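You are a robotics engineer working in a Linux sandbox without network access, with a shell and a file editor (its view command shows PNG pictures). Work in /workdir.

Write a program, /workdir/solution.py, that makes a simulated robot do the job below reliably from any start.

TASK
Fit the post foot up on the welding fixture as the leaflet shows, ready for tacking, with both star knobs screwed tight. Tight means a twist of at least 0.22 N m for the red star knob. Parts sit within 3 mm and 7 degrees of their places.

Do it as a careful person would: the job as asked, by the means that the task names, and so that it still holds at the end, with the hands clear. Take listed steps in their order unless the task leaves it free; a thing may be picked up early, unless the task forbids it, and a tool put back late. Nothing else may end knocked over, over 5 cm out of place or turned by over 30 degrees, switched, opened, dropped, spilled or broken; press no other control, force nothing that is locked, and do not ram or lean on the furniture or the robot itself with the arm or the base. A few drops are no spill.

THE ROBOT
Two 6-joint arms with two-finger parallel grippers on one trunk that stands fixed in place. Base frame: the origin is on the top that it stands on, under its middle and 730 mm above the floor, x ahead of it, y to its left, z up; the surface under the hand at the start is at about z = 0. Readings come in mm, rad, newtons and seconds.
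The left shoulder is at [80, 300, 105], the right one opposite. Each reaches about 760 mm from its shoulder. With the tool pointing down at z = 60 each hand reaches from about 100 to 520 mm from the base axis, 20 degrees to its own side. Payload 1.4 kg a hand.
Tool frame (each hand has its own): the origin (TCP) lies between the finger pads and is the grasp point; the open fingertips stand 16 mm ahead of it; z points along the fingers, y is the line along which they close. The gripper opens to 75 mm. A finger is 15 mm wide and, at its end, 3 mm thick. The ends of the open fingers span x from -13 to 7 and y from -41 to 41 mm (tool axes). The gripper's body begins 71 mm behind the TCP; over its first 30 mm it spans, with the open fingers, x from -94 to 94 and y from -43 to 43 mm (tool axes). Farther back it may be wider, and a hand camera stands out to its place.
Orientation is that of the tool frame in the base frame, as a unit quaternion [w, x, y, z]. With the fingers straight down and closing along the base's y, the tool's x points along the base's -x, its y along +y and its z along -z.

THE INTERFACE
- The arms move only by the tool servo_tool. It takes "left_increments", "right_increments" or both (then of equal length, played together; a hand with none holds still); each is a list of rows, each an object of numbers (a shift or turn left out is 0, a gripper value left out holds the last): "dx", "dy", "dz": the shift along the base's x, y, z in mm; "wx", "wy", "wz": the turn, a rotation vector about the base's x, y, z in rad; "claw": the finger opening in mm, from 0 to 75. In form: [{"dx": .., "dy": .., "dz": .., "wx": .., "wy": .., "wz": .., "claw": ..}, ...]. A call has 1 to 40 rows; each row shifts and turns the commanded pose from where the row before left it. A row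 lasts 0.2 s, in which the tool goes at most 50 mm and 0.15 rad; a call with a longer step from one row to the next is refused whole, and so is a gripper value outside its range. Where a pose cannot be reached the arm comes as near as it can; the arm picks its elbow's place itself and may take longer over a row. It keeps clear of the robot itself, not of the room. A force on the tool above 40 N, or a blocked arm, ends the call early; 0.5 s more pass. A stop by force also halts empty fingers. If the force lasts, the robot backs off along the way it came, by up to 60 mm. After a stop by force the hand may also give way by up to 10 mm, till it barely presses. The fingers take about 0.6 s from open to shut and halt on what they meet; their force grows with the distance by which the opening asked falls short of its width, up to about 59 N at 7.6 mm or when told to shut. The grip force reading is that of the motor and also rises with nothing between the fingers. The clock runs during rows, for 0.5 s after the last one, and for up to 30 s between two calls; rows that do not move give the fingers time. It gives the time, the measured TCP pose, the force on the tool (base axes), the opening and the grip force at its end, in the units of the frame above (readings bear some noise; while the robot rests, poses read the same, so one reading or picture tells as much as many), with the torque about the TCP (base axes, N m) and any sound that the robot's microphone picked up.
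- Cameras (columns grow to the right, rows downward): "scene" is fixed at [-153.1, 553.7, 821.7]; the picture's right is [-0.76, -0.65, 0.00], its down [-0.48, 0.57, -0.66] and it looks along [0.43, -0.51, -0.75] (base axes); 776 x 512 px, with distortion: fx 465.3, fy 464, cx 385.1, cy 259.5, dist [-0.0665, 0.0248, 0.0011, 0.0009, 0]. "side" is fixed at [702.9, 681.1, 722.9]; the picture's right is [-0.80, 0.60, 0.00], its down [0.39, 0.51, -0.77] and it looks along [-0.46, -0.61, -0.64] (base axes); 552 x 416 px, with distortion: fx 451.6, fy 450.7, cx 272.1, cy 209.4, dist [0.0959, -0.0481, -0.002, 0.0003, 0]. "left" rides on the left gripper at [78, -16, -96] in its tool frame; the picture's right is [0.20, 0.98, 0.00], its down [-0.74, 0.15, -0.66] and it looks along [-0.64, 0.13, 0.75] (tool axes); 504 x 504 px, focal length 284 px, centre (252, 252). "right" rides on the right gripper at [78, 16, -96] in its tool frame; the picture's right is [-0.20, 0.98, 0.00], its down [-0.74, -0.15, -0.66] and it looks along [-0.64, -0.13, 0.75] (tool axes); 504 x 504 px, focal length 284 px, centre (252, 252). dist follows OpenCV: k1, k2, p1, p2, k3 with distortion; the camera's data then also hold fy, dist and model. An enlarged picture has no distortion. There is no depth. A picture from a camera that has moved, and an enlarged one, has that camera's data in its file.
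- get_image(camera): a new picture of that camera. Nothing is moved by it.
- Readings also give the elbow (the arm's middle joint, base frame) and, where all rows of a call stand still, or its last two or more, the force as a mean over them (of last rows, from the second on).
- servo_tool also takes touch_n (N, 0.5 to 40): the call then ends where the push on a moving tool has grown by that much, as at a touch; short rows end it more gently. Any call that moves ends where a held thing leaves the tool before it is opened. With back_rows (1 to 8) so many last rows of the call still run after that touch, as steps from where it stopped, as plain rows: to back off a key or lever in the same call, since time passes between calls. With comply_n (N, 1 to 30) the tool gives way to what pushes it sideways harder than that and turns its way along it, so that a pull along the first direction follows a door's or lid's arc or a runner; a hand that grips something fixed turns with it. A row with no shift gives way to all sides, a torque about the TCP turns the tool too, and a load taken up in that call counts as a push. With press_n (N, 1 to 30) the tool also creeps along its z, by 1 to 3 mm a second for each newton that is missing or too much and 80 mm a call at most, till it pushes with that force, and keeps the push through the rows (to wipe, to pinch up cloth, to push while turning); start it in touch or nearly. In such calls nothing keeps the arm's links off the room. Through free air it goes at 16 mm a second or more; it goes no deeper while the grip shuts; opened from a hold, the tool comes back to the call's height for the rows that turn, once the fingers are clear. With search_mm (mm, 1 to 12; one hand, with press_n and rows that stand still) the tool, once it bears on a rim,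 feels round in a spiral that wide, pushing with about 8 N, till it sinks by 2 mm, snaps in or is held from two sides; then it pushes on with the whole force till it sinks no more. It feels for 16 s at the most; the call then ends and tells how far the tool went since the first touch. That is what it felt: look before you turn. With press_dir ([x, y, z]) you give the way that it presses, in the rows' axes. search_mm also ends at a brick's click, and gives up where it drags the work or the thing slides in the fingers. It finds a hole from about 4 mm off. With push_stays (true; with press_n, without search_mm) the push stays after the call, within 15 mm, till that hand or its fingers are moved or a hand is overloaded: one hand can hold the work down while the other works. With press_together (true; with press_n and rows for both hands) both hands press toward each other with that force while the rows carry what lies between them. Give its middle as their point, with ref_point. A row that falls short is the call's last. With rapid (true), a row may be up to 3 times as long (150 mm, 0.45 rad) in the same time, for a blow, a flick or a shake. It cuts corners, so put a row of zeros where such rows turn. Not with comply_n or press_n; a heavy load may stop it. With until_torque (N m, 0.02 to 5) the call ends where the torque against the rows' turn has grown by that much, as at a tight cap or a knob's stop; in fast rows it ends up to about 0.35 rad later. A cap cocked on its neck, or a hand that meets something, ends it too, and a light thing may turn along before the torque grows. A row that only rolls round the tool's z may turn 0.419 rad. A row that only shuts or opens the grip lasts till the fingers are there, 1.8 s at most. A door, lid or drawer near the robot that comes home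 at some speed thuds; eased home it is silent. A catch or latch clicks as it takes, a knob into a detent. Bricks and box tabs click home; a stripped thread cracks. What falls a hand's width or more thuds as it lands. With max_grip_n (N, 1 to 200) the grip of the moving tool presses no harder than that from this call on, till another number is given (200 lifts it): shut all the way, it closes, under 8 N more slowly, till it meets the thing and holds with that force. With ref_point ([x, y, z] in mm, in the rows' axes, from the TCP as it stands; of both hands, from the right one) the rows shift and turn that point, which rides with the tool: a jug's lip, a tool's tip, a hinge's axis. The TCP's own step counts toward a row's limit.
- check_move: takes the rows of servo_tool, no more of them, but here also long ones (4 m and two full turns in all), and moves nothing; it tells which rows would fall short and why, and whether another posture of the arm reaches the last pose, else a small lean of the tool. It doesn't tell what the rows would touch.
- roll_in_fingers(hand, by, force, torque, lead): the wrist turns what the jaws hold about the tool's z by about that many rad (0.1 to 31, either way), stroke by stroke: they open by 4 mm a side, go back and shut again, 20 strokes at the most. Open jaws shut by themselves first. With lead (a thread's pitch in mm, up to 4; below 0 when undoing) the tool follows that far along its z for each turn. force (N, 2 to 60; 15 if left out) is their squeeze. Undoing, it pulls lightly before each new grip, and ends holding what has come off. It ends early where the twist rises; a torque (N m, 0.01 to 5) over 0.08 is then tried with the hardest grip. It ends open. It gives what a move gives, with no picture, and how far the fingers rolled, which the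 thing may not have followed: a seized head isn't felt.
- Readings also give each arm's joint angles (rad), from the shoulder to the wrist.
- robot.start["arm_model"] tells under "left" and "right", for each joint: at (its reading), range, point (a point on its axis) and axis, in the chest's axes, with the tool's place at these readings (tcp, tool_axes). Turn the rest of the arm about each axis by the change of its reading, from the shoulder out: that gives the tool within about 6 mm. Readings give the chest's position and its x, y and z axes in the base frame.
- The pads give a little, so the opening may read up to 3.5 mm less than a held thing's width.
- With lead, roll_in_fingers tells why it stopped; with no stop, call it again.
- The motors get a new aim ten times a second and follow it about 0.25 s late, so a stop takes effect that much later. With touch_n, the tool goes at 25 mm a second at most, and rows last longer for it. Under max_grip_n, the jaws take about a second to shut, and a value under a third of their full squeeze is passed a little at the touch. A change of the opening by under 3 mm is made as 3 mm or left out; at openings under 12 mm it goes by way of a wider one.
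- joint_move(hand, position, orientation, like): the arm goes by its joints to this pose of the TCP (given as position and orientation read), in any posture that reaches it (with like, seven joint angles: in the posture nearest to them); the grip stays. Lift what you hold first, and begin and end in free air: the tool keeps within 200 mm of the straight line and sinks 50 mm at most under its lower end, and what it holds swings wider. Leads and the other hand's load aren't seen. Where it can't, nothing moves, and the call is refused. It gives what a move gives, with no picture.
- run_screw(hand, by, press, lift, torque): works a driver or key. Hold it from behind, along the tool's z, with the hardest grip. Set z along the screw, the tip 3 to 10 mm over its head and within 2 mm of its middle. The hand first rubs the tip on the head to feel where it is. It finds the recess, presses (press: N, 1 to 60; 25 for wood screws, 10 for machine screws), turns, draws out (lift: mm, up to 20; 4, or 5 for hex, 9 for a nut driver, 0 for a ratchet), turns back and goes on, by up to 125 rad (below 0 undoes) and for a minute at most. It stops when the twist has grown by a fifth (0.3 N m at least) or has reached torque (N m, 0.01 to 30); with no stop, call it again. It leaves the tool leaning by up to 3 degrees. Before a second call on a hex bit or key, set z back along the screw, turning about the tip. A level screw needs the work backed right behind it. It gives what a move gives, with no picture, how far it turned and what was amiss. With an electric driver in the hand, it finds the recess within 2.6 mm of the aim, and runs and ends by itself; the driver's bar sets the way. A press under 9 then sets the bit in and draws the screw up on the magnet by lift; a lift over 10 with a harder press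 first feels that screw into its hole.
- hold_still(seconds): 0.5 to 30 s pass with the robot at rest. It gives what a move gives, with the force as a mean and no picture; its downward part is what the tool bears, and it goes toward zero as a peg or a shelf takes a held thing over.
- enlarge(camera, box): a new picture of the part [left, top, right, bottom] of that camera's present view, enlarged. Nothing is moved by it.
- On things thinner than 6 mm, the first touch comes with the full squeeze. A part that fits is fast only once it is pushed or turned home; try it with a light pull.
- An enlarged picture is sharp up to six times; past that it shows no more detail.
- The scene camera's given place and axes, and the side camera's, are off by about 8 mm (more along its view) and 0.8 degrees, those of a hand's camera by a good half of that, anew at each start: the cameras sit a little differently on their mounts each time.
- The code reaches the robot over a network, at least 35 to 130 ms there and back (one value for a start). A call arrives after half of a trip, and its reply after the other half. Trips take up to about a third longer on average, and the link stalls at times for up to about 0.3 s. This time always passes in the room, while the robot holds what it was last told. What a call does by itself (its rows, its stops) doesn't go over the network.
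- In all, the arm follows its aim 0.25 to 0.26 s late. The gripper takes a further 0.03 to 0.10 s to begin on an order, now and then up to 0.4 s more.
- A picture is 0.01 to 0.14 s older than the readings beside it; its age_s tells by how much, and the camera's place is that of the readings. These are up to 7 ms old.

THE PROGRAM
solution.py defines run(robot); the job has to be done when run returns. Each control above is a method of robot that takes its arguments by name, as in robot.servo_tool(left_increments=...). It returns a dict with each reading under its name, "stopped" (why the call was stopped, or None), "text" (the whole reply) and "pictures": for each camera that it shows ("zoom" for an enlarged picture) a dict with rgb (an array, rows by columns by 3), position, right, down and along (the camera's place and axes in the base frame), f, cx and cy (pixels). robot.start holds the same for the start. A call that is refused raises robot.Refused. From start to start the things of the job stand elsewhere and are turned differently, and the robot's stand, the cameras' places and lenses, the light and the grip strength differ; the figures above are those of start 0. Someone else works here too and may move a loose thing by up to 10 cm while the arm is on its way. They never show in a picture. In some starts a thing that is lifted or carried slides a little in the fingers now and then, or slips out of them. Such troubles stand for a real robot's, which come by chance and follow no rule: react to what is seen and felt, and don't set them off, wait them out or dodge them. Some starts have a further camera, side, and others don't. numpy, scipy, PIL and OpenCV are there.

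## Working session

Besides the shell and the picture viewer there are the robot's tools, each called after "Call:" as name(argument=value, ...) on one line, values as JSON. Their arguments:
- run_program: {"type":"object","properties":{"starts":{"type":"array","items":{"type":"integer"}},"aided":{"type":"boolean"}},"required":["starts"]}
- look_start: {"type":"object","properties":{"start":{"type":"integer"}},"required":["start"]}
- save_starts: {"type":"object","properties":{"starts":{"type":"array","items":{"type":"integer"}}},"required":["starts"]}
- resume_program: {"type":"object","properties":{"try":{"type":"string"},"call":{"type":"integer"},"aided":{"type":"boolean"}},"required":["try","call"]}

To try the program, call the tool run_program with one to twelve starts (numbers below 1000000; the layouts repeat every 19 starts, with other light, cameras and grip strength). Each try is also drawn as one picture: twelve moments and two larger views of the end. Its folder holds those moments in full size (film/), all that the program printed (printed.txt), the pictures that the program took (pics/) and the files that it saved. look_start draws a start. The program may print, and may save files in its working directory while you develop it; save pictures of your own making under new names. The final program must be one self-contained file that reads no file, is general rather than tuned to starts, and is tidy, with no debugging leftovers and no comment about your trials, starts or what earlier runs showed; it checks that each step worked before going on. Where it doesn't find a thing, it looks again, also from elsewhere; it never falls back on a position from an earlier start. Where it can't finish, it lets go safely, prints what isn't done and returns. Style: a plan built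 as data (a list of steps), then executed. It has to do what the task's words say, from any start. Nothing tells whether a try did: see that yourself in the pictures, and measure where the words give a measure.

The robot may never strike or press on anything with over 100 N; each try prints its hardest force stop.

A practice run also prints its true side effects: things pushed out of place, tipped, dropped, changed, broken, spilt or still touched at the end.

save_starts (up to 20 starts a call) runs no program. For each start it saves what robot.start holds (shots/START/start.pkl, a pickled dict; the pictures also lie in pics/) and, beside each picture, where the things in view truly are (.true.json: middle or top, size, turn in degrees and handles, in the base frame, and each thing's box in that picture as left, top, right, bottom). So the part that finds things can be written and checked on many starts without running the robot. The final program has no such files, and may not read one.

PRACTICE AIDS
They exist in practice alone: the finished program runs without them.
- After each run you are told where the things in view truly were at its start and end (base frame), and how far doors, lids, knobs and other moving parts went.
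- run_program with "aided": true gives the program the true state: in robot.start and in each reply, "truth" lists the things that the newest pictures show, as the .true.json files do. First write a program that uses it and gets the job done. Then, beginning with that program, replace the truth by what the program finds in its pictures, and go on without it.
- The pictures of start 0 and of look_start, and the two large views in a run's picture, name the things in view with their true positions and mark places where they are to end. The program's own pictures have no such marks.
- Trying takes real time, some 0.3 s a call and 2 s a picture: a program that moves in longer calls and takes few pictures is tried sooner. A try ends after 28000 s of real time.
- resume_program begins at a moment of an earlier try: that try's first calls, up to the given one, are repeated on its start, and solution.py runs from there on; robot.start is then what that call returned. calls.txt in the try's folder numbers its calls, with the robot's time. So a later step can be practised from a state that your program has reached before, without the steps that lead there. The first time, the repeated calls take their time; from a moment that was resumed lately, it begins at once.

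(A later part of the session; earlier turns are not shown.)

```bash
cd /workdir && ls && wc -l src/* && cat mk.sh build.py dev.py devlog.py opt.py
```

```text
an1.py
an2.py
build.py
core.py
d1.py
d2.py
d3.py
d4.py
d5.py
dbg.py
dev.py
devlog.py
ed.py
f1.py
f2.py
f3.py
f4.py
f5.py
fitk0.py
fs.py
k1.py
k2.py
k3.py
k4.py
kin.py
kin1.py
kv.py
lay.py
lib0.py
log0.py
m1.py
m2.py
m3.py
m4.py
m5.py
m6.py
m7.py
mk.sh
mo.py
mos.py
mv0.py
nt.sh
o1.py
o2.py
o3.py
o4.py
o5.py
o6.py
opt.py
p1.py
p2.py
p3.py
pics
pnp0.py
poses1.py
runs
sh.py
shots
solution.py
src
src_0035
start0
stub.py
sv.py
t1.py
t2.py
t3.py
v
x1.py
x10.py
x11.py
x2.py
x3.py
x4.py
x5.py
x6.py
x7.py
x8.py
x9.py
   118 src/a_math.py
    57 src/b_kin.py
   148 src/c_shape.py
   197 src/d_parts.py
   249 src/e_vision.py
    98 src/f_world.py
   282 src/g_arm.py
   250 src/h_survey.py
   264 src/i_find.py
   194 src/j_plan.py
    27 src/k_steps.py
   352 src/l_work.py
    21 src/m_main.py
  2257 total
#!/bin/bash
# mk.sh UPTO [try stepindex]
if [ -n "$2" ]; then echo "RESUME=('$2',$3); UPTO=$1" > opt.py; else echo "RESUME=None; UPTO=$1" > opt.py; fi
python3 build.py z devlog.py dev.py opt.py && python3 -c "
import solution,pickle
if solution.RESUME and not solution.RESUME[0].startswith('014'): print('call',pickle.load(open('runs/$2/ckpt.pkl','rb'))[${3:-0}][0])"; rm -f notes.txt
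import glob,sys
def build(extra=(),out='solution.py',upto='z'):
    fs=[f for f in sorted(glob.glob('src/*.py')) if f[4]<=upto]
    open(out,'w').write(''.join(open(f).read() for f in fs+list(extra)))
if __name__=='__main__':
    build(sys.argv[2:],upto=sys.argv[1]); build(['stub.py'],out='core.py')

import time,os,traceback
SKIP=()
KINDS={k.name:k for k in (BAR,POST,PIN,SOLE,STRAP,KNOB,GUSSET,CHEEK,WEB,CROWN,PIPE)}
def restore014(world,arms,s):
    run=f'/workdir/runs/014_start{s}'; D=pickle.load(open(run+'/survey.pkl','rb'))
    for a,e in zip(arms,D['errors']): a.set_errors(e)
    world.set_fixture(D['F'])
    for n,T in pickle.load(open(run+'/found.pkl','rb')):
        t=world.add(LEAFLET,T,name=n) if n=='leaflet' else world.add(KINDS[n].shape,T,KINDS[n])
        if t.kind in (CHEEK,WEB,GUSSET): t.depth=12.
    world.unseen=60
    for a in arms: a.watch(apply(world.fixture,(0,0,40)))
def snapshot(world,arms):
    return dict(F=world.fixture,unseen=world.unseen,arms=[(a.errors,a.command,a.rest) for a in arms],
      things=[(t.name,t.T,t.depth,t.step and PLAN.index(t.step)) for t in world.things if t.kind or t.name=='leaflet'])
def restore(world,arms,S):
    world.set_fixture(S['F']); world.unseen=S['unseen']
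    for a,(e,c,r) in zip(arms,S['arms']): a.set_errors(e); a.command=c; a.rest=r
    for n,T,d,s in S['things']:
        t=world.add(LEAFLET,T,name=n) if n=='leaflet' else world.add(KINDS[n].shape,T,KINDS[n])
        t.depth=d; t.step=None if s is None else PLAN[s]
def save_views(V,name):
    pickle.dump([dict(png=cv2.imencode('.png',v.rgb)[1],f=v.f,c=v.centre,T=v.T,hand=v.arm.hand,q=v.q,oq=v.other_q,op=v.opening,oop=v.other_opening) for v in V],open(name,'wb'))
def run(robot):
    robot=Logger(robot); world=World(); arms=[Arm(robot,h,world) for h in SIDE]; arms[0].other,arms[1].other=arms[1],arms[0]
    survey=Survey(arms,world); fitter=Fitter(arms,world,survey); CK={}; base=0; first=0
    try:
        if RESUME and RESUME[0].startswith('014'): restore014(world,arms,int(RESUME[0].split('start')[1])); base=RESUME[1]
        elif RESUME:
            base,S=pickle.load(open(f'/workdir/runs/{RESUME[0]}/ckpt.pkl','rb'))[RESUME[1]]; first=RESUME[1]; restore(world,arms,S)
        else:
            try: survey.explore()
            finally: save_views(survey.views,'views.pkl')
            note('\nsurvey',len(survey.views),round(time.process_time()))
        for i,step in list(enumerate(PLAN))[first:UPTO]:
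            if i in SKIP: continue
            CK[i]=(base+len(robot.log)-1,snapshot(world,arms)); pickle.dump(CK,open('ckpt.pkl','wb'))
            note(f'\n@{i} call {CK[i][0]} t {robot.clock:.0f} cpu {time.process_time():.0f}')
            try: fitter.carry_out(step)
            except Exception as t:
                note('\nFAILED',i,t if isinstance(t,Trouble) else traceback.format_exc()[-700:]); print('FAILED',i,t); robot.save()
                try: fitter.free_hands()
                except Trouble as t: print('free',t); break
                if i in (4,5,6,13,14): break
        CK[UPTO]=(base+len(robot.log)-1,snapshot(world,arms)); pickle.dump(CK,open('ckpt.pkl','wb'))
        note(f'\n@{UPTO} call {CK[UPTO][0]} t {robot.clock:.0f}')
        for arm in arms: arm.stand_by()
    except Trouble as t: print('TROUBLE',t)
    except Exception: print(traceback.format_exc()[-900:])
    finally: robot.save()

import pickle
NOTES=open('notes.txt','w'); KEPT=[]
def note(*a): print(*a,end='; ',file=NOTES,flush=True)
def fmt(d): return '['+' '.join(f'{x:.1f}' for x in np.r_[d[:3],np.degrees(d[3:])])+']'
def keep(views,items,**more):
    for v in views:
        im=(255*(v.rgb/255.)**.7).astype(np.uint8)
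        for shape,T in items:
            o=Outline(v,[(shape,SAME)],T,5000)
            if len(o.points):
                uv,n,l=o.project(T); off,w=v.peaks(uv,n,2); hit=(w*np.exp(-.5*(off/1.2)**2)).max(1)
                for p,h in zip(uv,hit): cv2.circle(im,tuple(int(x) for x in np.round(p*16)),12,(0,255,0) if h>.4 else (255,0,255),-1,cv2.LINE_AA,4)
        cv2.imwrite(f'fit{len(KEPT):03d}.jpg',im[:,:,::-1]); note(f'#{len(KEPT)}')
        KEPT.append(dict(more,steps=[t.step and PLAN.index(t.step) for t in v.arm.world.things],F=v.arm.world.fixture,jpg=cv2.imencode('.png',v.rgb)[1],f=v.f,c=v.centre,T=v.T,hand=v.arm.hand,q=v.q,oq=v.other_q,op=v.opening,oop=v.other_opening,
             things=[(t.name,t.T,t.holder and t.holder.hand) for t in v.arm.world.things],item=[(next((t.name for t in v.arm.world.things if t.shape is s),None),T) for s,T in items],errors=(v.arm.errors,v.arm.other.errors)))
class Logger:
    def __init__(s,robot):
        s.clock=0; s._r=robot; s.start=robot.start; s.Refused=robot.Refused; s.log=[('start',{},{k:v for k,v in robot.start.items() if k!='pictures'})]
    def __getattr__(s,n):
        f=getattr(s._r,n)
        def g(**k):
            r=f(**k); s.log.append((n,k,{a:b for a,b in r.items() if a!='pictures'}))
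            s.clock=r.get('clock',s.clock)
            if r.get('stopped'): note('STOP',r['stopped'])
            return r
        return g
    def save(s):
        pickle.dump(s.log,open('log.pkl','wb')); pickle.dump(KEPT,open('kept.pkl','wb'))
np.set_printoptions(linewidth=200,suppress=True)
RESUME=None; UPTO=19
```

```bash
cd /workdir && cat src/a_math.py src/b_kin.py src/c_shape.py src/d_parts.py
```

```text
"""Fits the post foot up on the welding fixture with two arms, guided by the cameras."""
import collections
import functools
import itertools
import math

import cv2
import numpy as np
from scipy.spatial import ConvexHull

cv2.setNumThreads(1)

# ---------------------------------------------------------------- poses (mm, rad; 4 x 4 matrices)

EX, EY, EZ = np.eye(3)
DEG = math.pi / 180
SPIN = np.array([np.cross(np.eye(3), axis) for axis in np.eye(3)])


def unit(v):
    v = np.asarray(v, float)
    return v / np.maximum(np.linalg.norm(v, axis=-1, keepdims=True), 1e-12)


def norm(v):
    return float(np.linalg.norm(v))


def rot(vector):
    return cv2.Rodrigues(np.asarray(vector, float).reshape(3, 1))[0]


def rotvec(R):
    axis = np.array([R[2, 1] - R[1, 2], R[0, 2] - R[2, 0], R[1, 0] - R[0, 1]]) / 2
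    sine, cosine = norm(axis), (np.trace(R) - 1) / 2
    if sine < 1e-6:
        return axis if cosine > 0 else cv2.Rodrigues(np.ascontiguousarray(R))[0].ravel()
    return axis / sine * math.atan2(sine, cosine)


def pose(p=(0, 0, 0), R=None):
    T = np.eye(4)
    T[:3, 3] = p
    if R is not None:
        T[:3, :3] = R
    return T


def shift(x=0., y=0., z=0.):
    return pose((x, y, z))


def turn(axis, degrees):
    return pose(R=rot(np.asarray(axis, float) * degrees * DEG))


def inv(T):
    return pose(-T[:3, :3].T @ T[:3, 3], T[:3, :3].T)


def apply(T, points):
    """The points carried by one pose, or by each of a stack of poses."""
    return np.asarray(points) @ np.swapaxes(T[..., :3, :3], -1, -2) + (T[:3, 3] if T.ndim == 2 else T[..., None, :3, 3])


def nudge(T, d):
    """T shifted by d[:3] and turned by d[3:] about its own origin, in the outer frame's axes."""
    return pose(T[:3, 3] + d[:3], rot(d[3:]) @ T[:3, :3])


def gap(A, B):
    """The nudge that takes pose A to pose B."""
    return np.r_[B[:3, 3] - A[:3, 3], rotvec(B[:3, :3] @ A[:3, :3].T)]


def align(a, b):
    """The least rotation that takes direction a to direction b."""
    axis = np.cross(a, b)
    if norm(axis) < 1e-9 and np.dot(a, b) < 0:
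        return rot(unit(np.cross(a, EX if abs(a[0]) < .9 else EY)) * math.pi)
    return rot(unit(axis) * math.atan2(norm(axis), np.dot(a, b)))


def plumb(T):
    """T with its z set straight up or straight down, whichever is nearer."""
    return pose(T[:3, 3], align(T[:3, 2], EZ * np.sign(T[2, 2])) @ T[:3, :3])


def orthonormal(M):
    u, _, vt = np.linalg.svd(M)
    return u @ vt


def from_quaternion(q):
    v = np.asarray(q[1:], float)
    return rot(unit(v) * 2 * math.atan2(norm(v), q[0]))


def cross(a, b):
    a, b = np.asarray(a), np.asarray(b)
    return np.stack([a[..., 1] * b[..., 2] - a[..., 2] * b[..., 1], a[..., 2] * b[..., 0] - a[..., 0] * b[..., 2],
                     a[..., 0] * b[..., 1] - a[..., 1] * b[..., 0]], -1)


def dot(a, b):
    return np.einsum("...i,...i->...", a, b)


def wrap(angle):
    return (angle + math.pi) % (2 * math.pi) - math.pi


def yaws(count):
    return np.array([turn(EZ, 360 * i / count) for i in range(count)])


SAME = np.eye(4)
DOWN = turn(EY, 180)


# ---------------------------------------------------------------- arm kinematics

SIDE = {"left": 1, "right": -1}
LINKS = np.array([[0, 0, 0], [20.4, 0, 105], [0, 0, 264], [-60, 0, 244.6], [0, 0, 74], [0, 0, 0], [44, 0, 166.2]])
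AXES = np.array([EZ, EY, EY, EY, EX, EZ])
SPINS = [np.cross(np.eye(3), axis) for axis in AXES]
LOW = np.array([-2.55, -1.536, .42, -1.536, -1.536, -2.059])
HIGH = np.array([2.55, 2.059, 3.054, 1.536, 1.536, 2.059])


def shoulder(hand):
    return np.array([60., 300. * SIDE[hand], 0.])


def chain(hand, q):
    """Tool pose, and a point on each joint's axis with that axis; for one set of angles or a stack of them."""
    p, R = shoulder(hand) + np.zeros(q.shape[:-1] + (3,)), np.eye(3)
    sines, cosines = np.sin(q)[..., None, None], np.cos(q)[..., None, None]
    points, axes = [], []
    for j, K in enumerate(SPINS):
        p = p + R @ LINKS[j]
        R = R @ (np.eye(3) + sines[..., j, :, :] * K + (1 - cosines[..., j, :, :]) * (K @ K))
        points.append(p)
        axes.append(R @ AXES[j])
    T = np.zeros(q.shape[:-1] + (4, 4))
    T[..., :3, :3], T[..., :3, 3], T[..., 3, 3] = R, p + R @ LINKS[6], 1
    return T, np.stack(points, -2), np.stack(axes, -2)


def forward(hand, q):
    return chain(hand, q)[0]


def joints(hand, T):
    """Joint angles for one tool pose or a stack of them; not a number where it is too far away."""
    R = T[..., :3, :3]
    w = T[..., :3, 3] - R @ LINKS[6] - shoulder(hand)
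    yaw = np.arctan2(w[..., 1], w[..., 0])
    c, s = np.cos(yaw)[..., None], np.sin(yaw)[..., None]
    out, across = c * R[..., 0, :] + s * R[..., 1, :], c * R[..., 1, :] - s * R[..., 0, :]
    pitch = (np.arctan2(out[..., 2], R[..., 2, 2]) + 1) % (2 * math.pi) - 1
    r = np.hypot(w[..., 0], w[..., 1]) - LINKS[1, 0] - LINKS[4, 2] * np.sin(pitch)
    z = w[..., 2] - LINKS[1, 2] - LINKS[4, 2] * np.cos(pitch)
    upper, fore = LINKS[2, 2], norm(LINKS[3])
    with np.errstate(invalid="ignore"):
        bend = np.arccos((r * r + z * z - upper ** 2 - fore ** 2) / (2 * upper * fore))
    lift = np.arctan2(r, z) - np.arctan2(fore * np.sin(bend), upper + fore * np.cos(bend))
    elbow = bend - math.atan2(LINKS[3, 0], LINKS[3, 2])
    return np.stack([yaw, lift, elbow, pitch - lift - elbow, -np.arcsin(np.clip(across[..., 2], -1, 1)),
                     np.arctan2(across[..., 0], across[..., 1])], -1)


def slack(q):
    """How far the joints are from their nearest stop; below zero out of reach."""
    return np.nan_to_num(np.minimum(q - LOW, HIGH - q), nan=-1.).min(-1)


# ---------------------------------------------------------------- solid models

def rectangle(width, depth, x=0., y=0.):
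    return np.array([[-1, -1], [1, -1], [1, 1], [-1, 1]]) * [width / 2, depth / 2] + [x, y]


def circle(radius, x=0., y=0., sides=24):
    a = (np.arange(sides) + .5) * 2 * math.pi / sides
    return np.c_[x + radius * np.cos(a), y + radius * np.sin(a)]


def mirrored(half):
    """An anticlockwise outline from its right half, listed from the bottom up."""
    half = np.array(half, float)
    return np.r_[half, half[::-1] * [-1, 1]]


class Shape:
    """A rigid thing: points along its edges to match with pictures, convex pieces for hiding and collision."""

    def __init__(self, spacing=1.5):
        self.spacing, self.lines, self.cones, self.pieces = spacing, [], [], []

    def line(self, a, b, face_a, face_b):
        count = max(1, int(norm(b - a) / self.spacing + .37))
        points = a + np.outer((np.arange(count) + .5) / count, b - a)
        self.lines.append(np.c_[points, np.tile(np.r_[(b - a) / count, face_a, face_b], (count, 1))])

    def rim(self, outline, z, up, frame=SAME, hole=False):
        points, R = apply(frame, np.c_[outline, np.full(len(outline), z)]), frame[:3, :3]
        for a, b in zip(points, np.roll(points, -1, 0)):
            self.line(a, b, R[:, 2] * up, unit(cross(b - a, R[:, 2])) * (-1 if hole else 1))

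    def piece(self, outline, z0, z1, frame=SAME):
        self.pieces.append(apply(frame, [(x, y, z) for x, y in outline for z in (z0, z1)]))

    def prism(self, outline, z0, z1, holes=(), pieces=None, frame=SAME):
        for z, up in ((z0, -1), (z1, 1)):
            self.rim(outline, z, up, frame)
            for hole in holes:
                self.rim(hole, z, up, frame, hole=True)
        sides = unit(np.roll(outline, -1, 0) - outline)
        outward = np.c_[sides[:, 1], -sides[:, 0], np.zeros(len(sides))] @ frame[:3, :3].T
        for i, (x, y) in enumerate(outline):
            if sides[i - 1, 0] * sides[i, 1] - sides[i - 1, 1] * sides[i, 0] > .45:
                self.line(*apply(frame, [(x, y, z0), (x, y, z1)]), outward[i - 1], outward[i])
        for part in [outline] if pieces is None else pieces:
            self.piece(part, z0, z1, frame)
        return self

    def lathe(self, profile, x=0., y=0.):
        """A convex turned piece; its profile is (radius, z) from the bottom up."""
        profile = np.array(profile, float)
        steps = np.diff(np.r_[[[0, profile[0, 1]]], profile, [[0, profile[-1, 1]]]], axis=0)
        faces = unit(np.c_[steps[:, 1], -steps[:, 0]])
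        for (r, z), below, above in zip(profile, faces, faces[1:]):
            count = max(8, int(2 * math.pi * r / self.spacing + .37))
            out = np.c_[circle(1, sides=count), np.zeros(count)]
            self.lines.append(np.c_[out * r + [x, y, z], cross(EZ, out) * 2 * math.pi * r / count,
                                    out * below[0] + EZ * below[1], out * above[0] + EZ * above[1]])
        self.cones += [(x, y, *a, *b) for a, b in zip(profile, profile[1:])]
        self.pieces.append(np.array([(u, v, z) for r, z in profile for u, v in circle(r, x, y, 12)]))
        return self

    def loft(self, sections):
        """A piece through a row of cross sections, each a loop of corners; the first is its free end."""
        sections = np.array(sections, float)
        for i, (a, b) in enumerate(zip(sections, sections[1:])):
            faces = unit(cross(np.roll(b, -1, 0) - a, b - np.roll(a, -1, 0)))
            faces *= np.sign(dot(faces, a + np.roll(a, -1, 0) - 2 * a.mean(0)))[:, None]
            for k in range(len(a)):
                self.line(a[k], b[k], faces[k - 1], faces[k])
                if i == 0:
                    self.line(a[k - 1], a[k], faces[k - 1], EZ * np.sign(a[0, 2] - b[0, 2]))
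            self.pieces.append(np.r_[a, b])
        return self

    def finish(self):
        self.samples = np.concatenate(self.lines) if self.lines else np.zeros((0, 12))
        hulls = [np.unique(ConvexHull(p).equations.round(4), axis=0) for p in self.pieces]
        self.planes = np.concatenate(hulls)
        self.starts = np.cumsum([0] + [len(h) for h in hulls[:-1]])
        self.corners = np.concatenate(self.pieces)
        self.low, self.high = self.corners.min(0), self.corners.max(0)
        self.middle = (self.low + self.high) / 2
        self.radius = np.linalg.norm(self.corners - self.middle, axis=1).max()
        return self

    def edges(self, eye):
        """Edge points facing the eye: place, step along the edge, outward direction, and whether on the outline."""
        P, step, a, b = np.split(self.samples, 4, axis=1)
        sight = unit(eye - P)
        fa, fb = dot(a, sight), dot(b, sight)
        seen = np.maximum(fa, fb) > .03
        rows = [np.c_[P, step, unit(a + b), np.minimum(fa, fb) < .03][seen]]
        for x, y, r0, z0, r1, z1 in self.cones:
            toward, slope = eye[:2] - [x, y], (r1 - r0) / (z1 - z0)
            cosine = (r0 + slope * (eye[2] - z0)) / max(norm(toward), 1e-6)
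            if abs(cosine) < 1:
                count = max(1, int((z1 - z0) / self.spacing + .37))
                for angle in math.atan2(toward[1], toward[0]) + math.acos(cosine) * np.array([1, -1]):
                    out = np.array([math.cos(angle), math.sin(angle), 0])
                    along = (out * (r1 - r0) + EZ * (z1 - z0)) / count
                    points = out * r0 + [x, y, z0] + np.outer(np.arange(count) + .5, along)
                    rows.append(np.c_[points, np.tile(np.r_[along, unit(out - EZ * slope), 1], (count, 1))])
        return np.concatenate(rows)

    def distance(self, points):
        """About how far the points are outside; below zero inside."""
        heights = points @ self.planes[:, :3].T + self.planes[:, 3]
        return np.maximum.reduceat(heights, self.starts, axis=-1).min(-1)

    def hides(self, points, eye, margin=0.):
        """Which points the eye cannot see for this shape, grown by the margin."""
        ray = points - eye
        t = np.clip(ray @ (self.middle - eye) / dot(ray, ray), 0, 1)
        near = np.linalg.norm(eye + ray * t[:, None] - self.middle, axis=1) < self.radius + 2 * margin + 1
        hidden = np.zeros(len(points), bool)
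        if near.any():
            start = (points[near] @ self.planes[:, :3].T + self.planes[:, 3] - margin).astype(np.float32)
            end = (self.planes[:, :3] @ eye + self.planes[:, 3] - margin).astype(np.float32)
            t = start / (start - end + 1e-9)
            enter = np.where(start > 0, np.where(end > 0, 2, t), 0)
            leave = np.where((end > 0) & (start <= 0), t, 1)
            hidden[near] = (np.maximum.reduceat(enter, self.starts, axis=1)
                            < np.minimum.reduceat(leave, self.starts, axis=1)).any(1)
        return hidden


class Rod:
    """A link of an arm, as a round-ended rod between two points."""

    def __init__(self, a, b, girth):
        self.a, self.b, self.girth = a, b, girth
        self.middle, self.radius = (a + b) / 2, np.linalg.norm(b - a, axis=-1) / 2 + girth

    def distance(self, points):
        a, along = self.a[..., None, :], (self.b - self.a)[..., None, :]
        t = np.clip(dot(points - a, along) / dot(along, along), 0, 1)
        return np.linalg.norm(points - a - t[..., None] * along, axis=-1) - self.girth

    def hides(self, points, eye, margin=0.):
        ray, centres = points - eye, np.linspace(self.a, self.b, 8) - eye
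        squared, along = dot(ray, ray)[:, None], ray @ centres.T
        t = np.clip(along / squared, 0, 1)
        return (t * t * squared - 2 * t * along + dot(centres, centres) < (self.girth + margin) ** 2).any(1)


# ---------------------------------------------------------------- the parts, the furniture and the hand

UPRIGHT = pose(R=np.array([EY, EZ, EX]).T)
PEG = [(2.6, -13), (4.2, -11.4), (4.2, 0)]
DECK = 24.
GREEN, YELLOW, BLUE, RED = (-.75, -.52), (.3, -1.9), (-.5, .65), (1.15, -.15)  # logs of red and blue over green


def box(x0, x1, y0, y1):
    return np.array([(x0, y0), (x1, y0), (x1, y1), (x0, y1)], float)


def tab(y):
    return [(y - 7, 0), (y - 7, -5.5), (y - 5.5, -7), (y + 5.5, -7), (y + 7, -5.5), (y + 7, 0)]


def plate(outline, pieces, pairs=()):
    """A 5 mm plate standing in the y-z plane; each of the pairs is a piece that it has on both sides."""
    pieces = list(pieces) + [np.array(piece) * [side, 1] for piece in pairs for side in (1, -1)]
    return Shape().prism(np.array(outline, float), -2.5, 2.5, pieces=pieces, frame=UPRIGHT)


def gusset_shape():
    body = [(-14, 0), (14, 0), (14, 32), (4.3, 32), (-14, 7)]
    return plate(body[:1] + tab(0) + body[1:], [body, tab(0)])


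def cheek_shape():
    horn = [(30, 48.3), (28.3, 50), (21.7, 50), (20, 48.3), (20, 25)]
    middle = [(14, 25), (14, 48.3), (12.3, 50)]
    return plate(mirrored(tab(16) + [(30, 0)] + horn + middle), [box(-30, 30, 0, 25), mirrored(middle)],
                 [tab(16), horn + [(30, 25)]])


def web_shape():
    middle, top = [(10.3, 0), (12, 1.7), (12, 25)], [(7, 50), (7, 57.5), (5.5, 59)]
    leg = [(18, 25), (18, 1.7), (19.7, 0), (23.3, 0), (25, 1.7)]
    return plate(mirrored(middle + leg + [(25, 50)] + top), [box(-25, 25, 25, 50), mirrored(middle), mirrored(top)],
                 [leg + [(25, 25)]])


def sole_shape():
    holes = [hole for s in (1, -1) for hole in (circle(5.6, 0, 60 * s), rectangle(6, 15, 0, 35 * s),
                                                rectangle(6, 15, 15, 16 * s), rectangle(6, 15, -15, 16 * s))]
    return Shape().prism(rectangle(50, 160), 0, 8, holes)


def crown_shape():
    return Shape().prism(rectangle(50, 70), 0, 6, [circle(11.3)] + [rectangle(15.3, 6.2, 0, y) for y in (17, -17)])


def knob_shape():
    ring = circle(1, sides=60)
    star = ring * (16.3 + 1.75 * np.cos((np.arange(60) + .5) * math.pi / 5))[:, None]
    shape = Shape().lathe([(10, 0), (10, 9.3)])
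    for outline, z, up in ((star, 9.3, -1), (star, 20.3, 1), (star - 1.64 * ring, 22.2, 1)):
        shape.rim(outline, z, up)
    for z, up in ((0, -1), (22.2, 1)):
        shape.rim(circle(4.3), z, up, hole=True)
    for first in (0, 10, 20):
        shape.piece(star[np.array([-3, -1, 0, 2, 27, 29, 30, 32]) + first], 9.3, 20.3)
    shape.piece(circle(14.7, sides=12), 9.3, 21.6)
    return shape


def pipe_shape():
    shape = Shape().lathe([(9.2, 0), (10.6, 1.4), (10.6, 83.6), (9.2, 85)])
    shape.rim(circle(7.8), 85, 1, hole=True)
    shape.rim(circle(7.8), 0, -1, hole=True)
    return shape


def fixture_shape():
    shape = Shape(2.).prism(rectangle(156, 336), -16.3, 0)
    for i, j in itertools.product(range(-2, 3), range(-5, 6)):
        if (i, abs(j)) == (0, 3):
            shape.lathe([(4, 0), (4, 41.3), (3, 42.5)], 0, 30 * j)
        else:
            shape.rim(circle(4.8, 30 * i, 30 * j, 14), 0, 1, hole=True)
        if (abs(i), abs(j)) in ((0, 2), (0, 4), (1, 1)):
            shape.rim(circle(8.74, 30 * i, 30 * j), 0, 1, hole=True)
    return shape.finish()


def furniture_shape():
    """The wooden holders that are screwed to the table round the fixture, in the fixture's frame."""
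    holders = [(-60, 40, 230, 440, 20), (98, 112, 190, 350, 13), (-55, 45, -445, -225, 18)]
    lath, shape = (100, 130, -435, -175, 14), Shape(2.)
    for *sides, height in holders:
        shape.prism(box(*sides), -DECK, height - DECK)
    shape.piece(box(*lath[:4]), -DECK, lath[4] - DECK)
    for x, y in itertools.product((-36, 16), (265, 320)):
        shape.rim(circle(5.2, x, y, 14), 20 - DECK, 1, hole=True)
    for x0, x1, y0, y1, _ in holders + [lath, (0, 0, -168, 168, 0)]:
        for y in (y0 - 11, y1 + 11):
            shape.prism(rectangle(23.5, 22, (x0 + x1) / 2, y), -DECK, 3 - DECK)
            shape.piece(circle(4.5, (x0 + x1) / 2, y, 6), -DECK, 6 - DECK)
    return shape.finish()


def walls_shape():
    """The room's walls along the far side and the right end of the table, in the fixture's frame."""
    shape = Shape()
    shape.piece(box(-400, 900, -1100, -625), -DECK, 900)
    shape.piece(box(460, 900, -1100, 1100), -DECK, 900)
    return shape.finish()


def mast_shape():
    shape = Shape().lathe([(51, 0), (51, 40)])
    for x0, x1, half, height in ((-34, 34, 34, 58), (-30, 30, 30, 118), (-55, 18, 22, 200), (-140, -15, 22, 450)):
        shape.piece(box(x0, x1, -half, half), 0, height)
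    return shape.finish()


class Kind:
    """A sort of part: its shape and colour, into how many like turns it divides about its z, which of its
    directions can point up when it lies free, its grips as (closing axis, width, points between the pads),
    and whether it is the same upside down."""

    def __init__(self, name, shape, colour, turns, ups, grips, flips=False):
        self.name, self.shape, self.colour, self.grips = name, shape.finish(), colour, grips
        self.round, self.symmetries = turns == 24, yaws(turns)
        self.skin = np.r_[shape.corners, shape.edges(np.array([900., 0, 0]))[::4, :3], shape.samples[::6, :3]]
        cloud = np.random.default_rng(0).uniform(shape.low, shape.high, (400, 3))
        self.core = cloud[shape.distance(cloud) < -1.5][:60]
        self.mass = 7.8e-6 * np.prod(shape.high - shape.low) * np.mean(shape.distance(cloud) < 0)
        self.ups = unit(ups)
        self.rests = [self.resting(up) for up in self.ups]
        self.tumbles = [self.resting((turn(EZ, round_) @ turn(EY, tilt))[:3, 2]) for tilt in range(0, 91 if flips else 181, 18)
                        for round_ in np.arange(0, 360 / turns, 22.5 / max(math.sin(tilt * DEG), .06))]

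    def resting(self, up):
        """The pose in which this direction points up and the part touches the table."""
        T = pose(R=align(up, EZ))
        return shift(z=-apply(T, self.shape.corners)[:, 2].min()) @ T


BAR = Kind("rest bar", Shape().prism(rectangle(78, 16), 0, 14).lathe(PEG, 30).lathe(PEG, -30), None, 2, [EZ, EY, -EZ],
           [(EY, 16, [(x, 0, 7.5) for x in (-18, 0, 18)]), (EZ, 14, [(x, 0, 7) for x in (-12, 0, 12)]),
            (EY, 8.4, [(x, 0, -7) for x in (-30, 30)])])
POST = Kind("heel post", Shape().lathe(PEG).lathe([(10, 0), (10, 22)]).lathe([(3.1, 22), (3.1, 26.3), (1.4, 28)]),
            GREEN, 24, [EZ, EX, (-.57, 0, -.82)], [(EY, 20, [(0, 0, z) for z in (4, 11, 17)])])
PIN = Kind("locating pin", Shape().lathe(PEG).lathe([(10, 0), (10, 14)]).lathe([(5.1, 14), (5.1, 26), (2.5, 34)]),
           YELLOW, 24, [EZ, EX, (-.94, 0, -.35)], [(EY, 20, [(0, 0, z) for z in (3, 8)]), (EY, 10.2, [(0, 0, 22)])])
SOLE = Kind("sole plate", sole_shape(), None, 2, [EZ], [(EX, 50, [(0, y, 4) for y in (-8, 0, 8)])], True)
STRAP = Kind("clamp strap", Shape().prism(box(-11, 11, -21, 39), 0, 11.8, [circle(4.7), circle(3.9, 0, 30)]), BLUE, 1,
             [EZ, EX], [(EX, 22, [(0, y, 6) for y in (-8, 8, 22)]), (EZ, 12, [(0, y, 6) for y in (-12, 15)])], True)
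KNOB = Kind("star knob", knob_shape(), RED, 6, [EZ, -EZ, EY, (0, -.8, .6)],
            [(EY, 31, [(0, 0, 15)]), (EX, 36, [(0, 0, 15)])])
GUSSET = Kind("gusset plate", gusset_shape(), None, 1, [EX, -EX],
              [(EX, 5, [(0, 8, 22), (0, 5, 14), (0, -3, 10)]), (EY, 28, [(0, 0, 5)])])
CHEEK = Kind("cheek plate", cheek_shape(), None, 2, [EX],
             [(EX, 5, [(0, 0, 38), (0, 0, 28), (0, 20, 14), (0, -20, 14)]), (EY, 60, [(0, 0, 12), (0, 0, 24)])])
WEB = Kind("web plate", web_shape(), None, 2, [EX],
           [(EX, 5, [(0, 0, 52), (0, 0, 46), (0, -14, 41), (0, 14, 41)]), (EY, 50, [(0, 0, 12), (0, 0, 26)])])
CROWN = Kind("crown plate", crown_shape(), None, 2, [EZ], [(EX, 50, [(0, y, 3) for y in (-10, 0, 10)])], True)
PIPE = Kind("socket pipe", pipe_shape(), None, 24, [EZ, EX], [(EY, 21.2, [(0, 0, z) for z in (22, 42, 66, 74)])], True)
FIXTURE, FURNITURE = fixture_shape(), furniture_shape()

FINGER = [(14, 6, -6.4, -.1, 2.8), (-13.5, 6, -29.7, .75, 7.5), (-40, 6.2, -53.7, 2.55, 18.5), (-57, 10, -69, 2.5, 22)]
MOUNTS = {hand: pose((78.4, -16.2 * s, -96.2), orthonormal(np.array(
    [[.203 * s, .979, 0], [-.7383, .1528 * s, -.657], [-.6432, .1335 * s, .754]]).T)) for hand, s in SIDE.items()}


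@functools.lru_cache(None)
def fingers_shape(opening, spacing=2., sections=4):
    """Both fingers, from their sections (z, front x, back x, inner face, outer face)."""
    shape = Shape(spacing)
    for side in (1, -1):
        shape.loft([[(x, side * (opening / 2 + y), z) for x, y in ((front, inner), (front, outer), (back, outer), (back, inner))]
                    for z, front, back, inner, outer in FINGER[:sections]])
    return shape.finish()


@functools.lru_cache(None)
def body_shape(opening):
    """The hand behind its fingers."""
    shape, half = Shape(16.), opening / 2
    for x0, x1, y0, y1, z0, z1 in ((-98, 12, half, half + 22, -71, -57), (-98, 12, -half - 22, -half, -71, -57),
                                   (-94, 4, -46, 46, -90, -66), (-96, -14, -32, 32, -195, -90)):
        shape.prism(box(x0, x1, y0, y1), z0, z1)
    return shape.finish()


def leaflet_shape(width=420., length=297., lean=27.):
    """The leaflet's stand, with its origin in the middle of the board's foot."""
    board = turn(EY, lean - 90)
    strips = [box(s, s + length / 24, -width / 2, width / 2) for s in np.arange(24) * length / 24]
    shape = Shape(5.).prism(box(0, length, -width / 2, width / 2), -2, 0, pieces=strips, frame=board)
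    shape.piece(box(length * math.sin(lean * DEG), 185, -width / 2, width / 2), 0, 150)
    return shape.finish()


LEAFLET = leaflet_shape()
```

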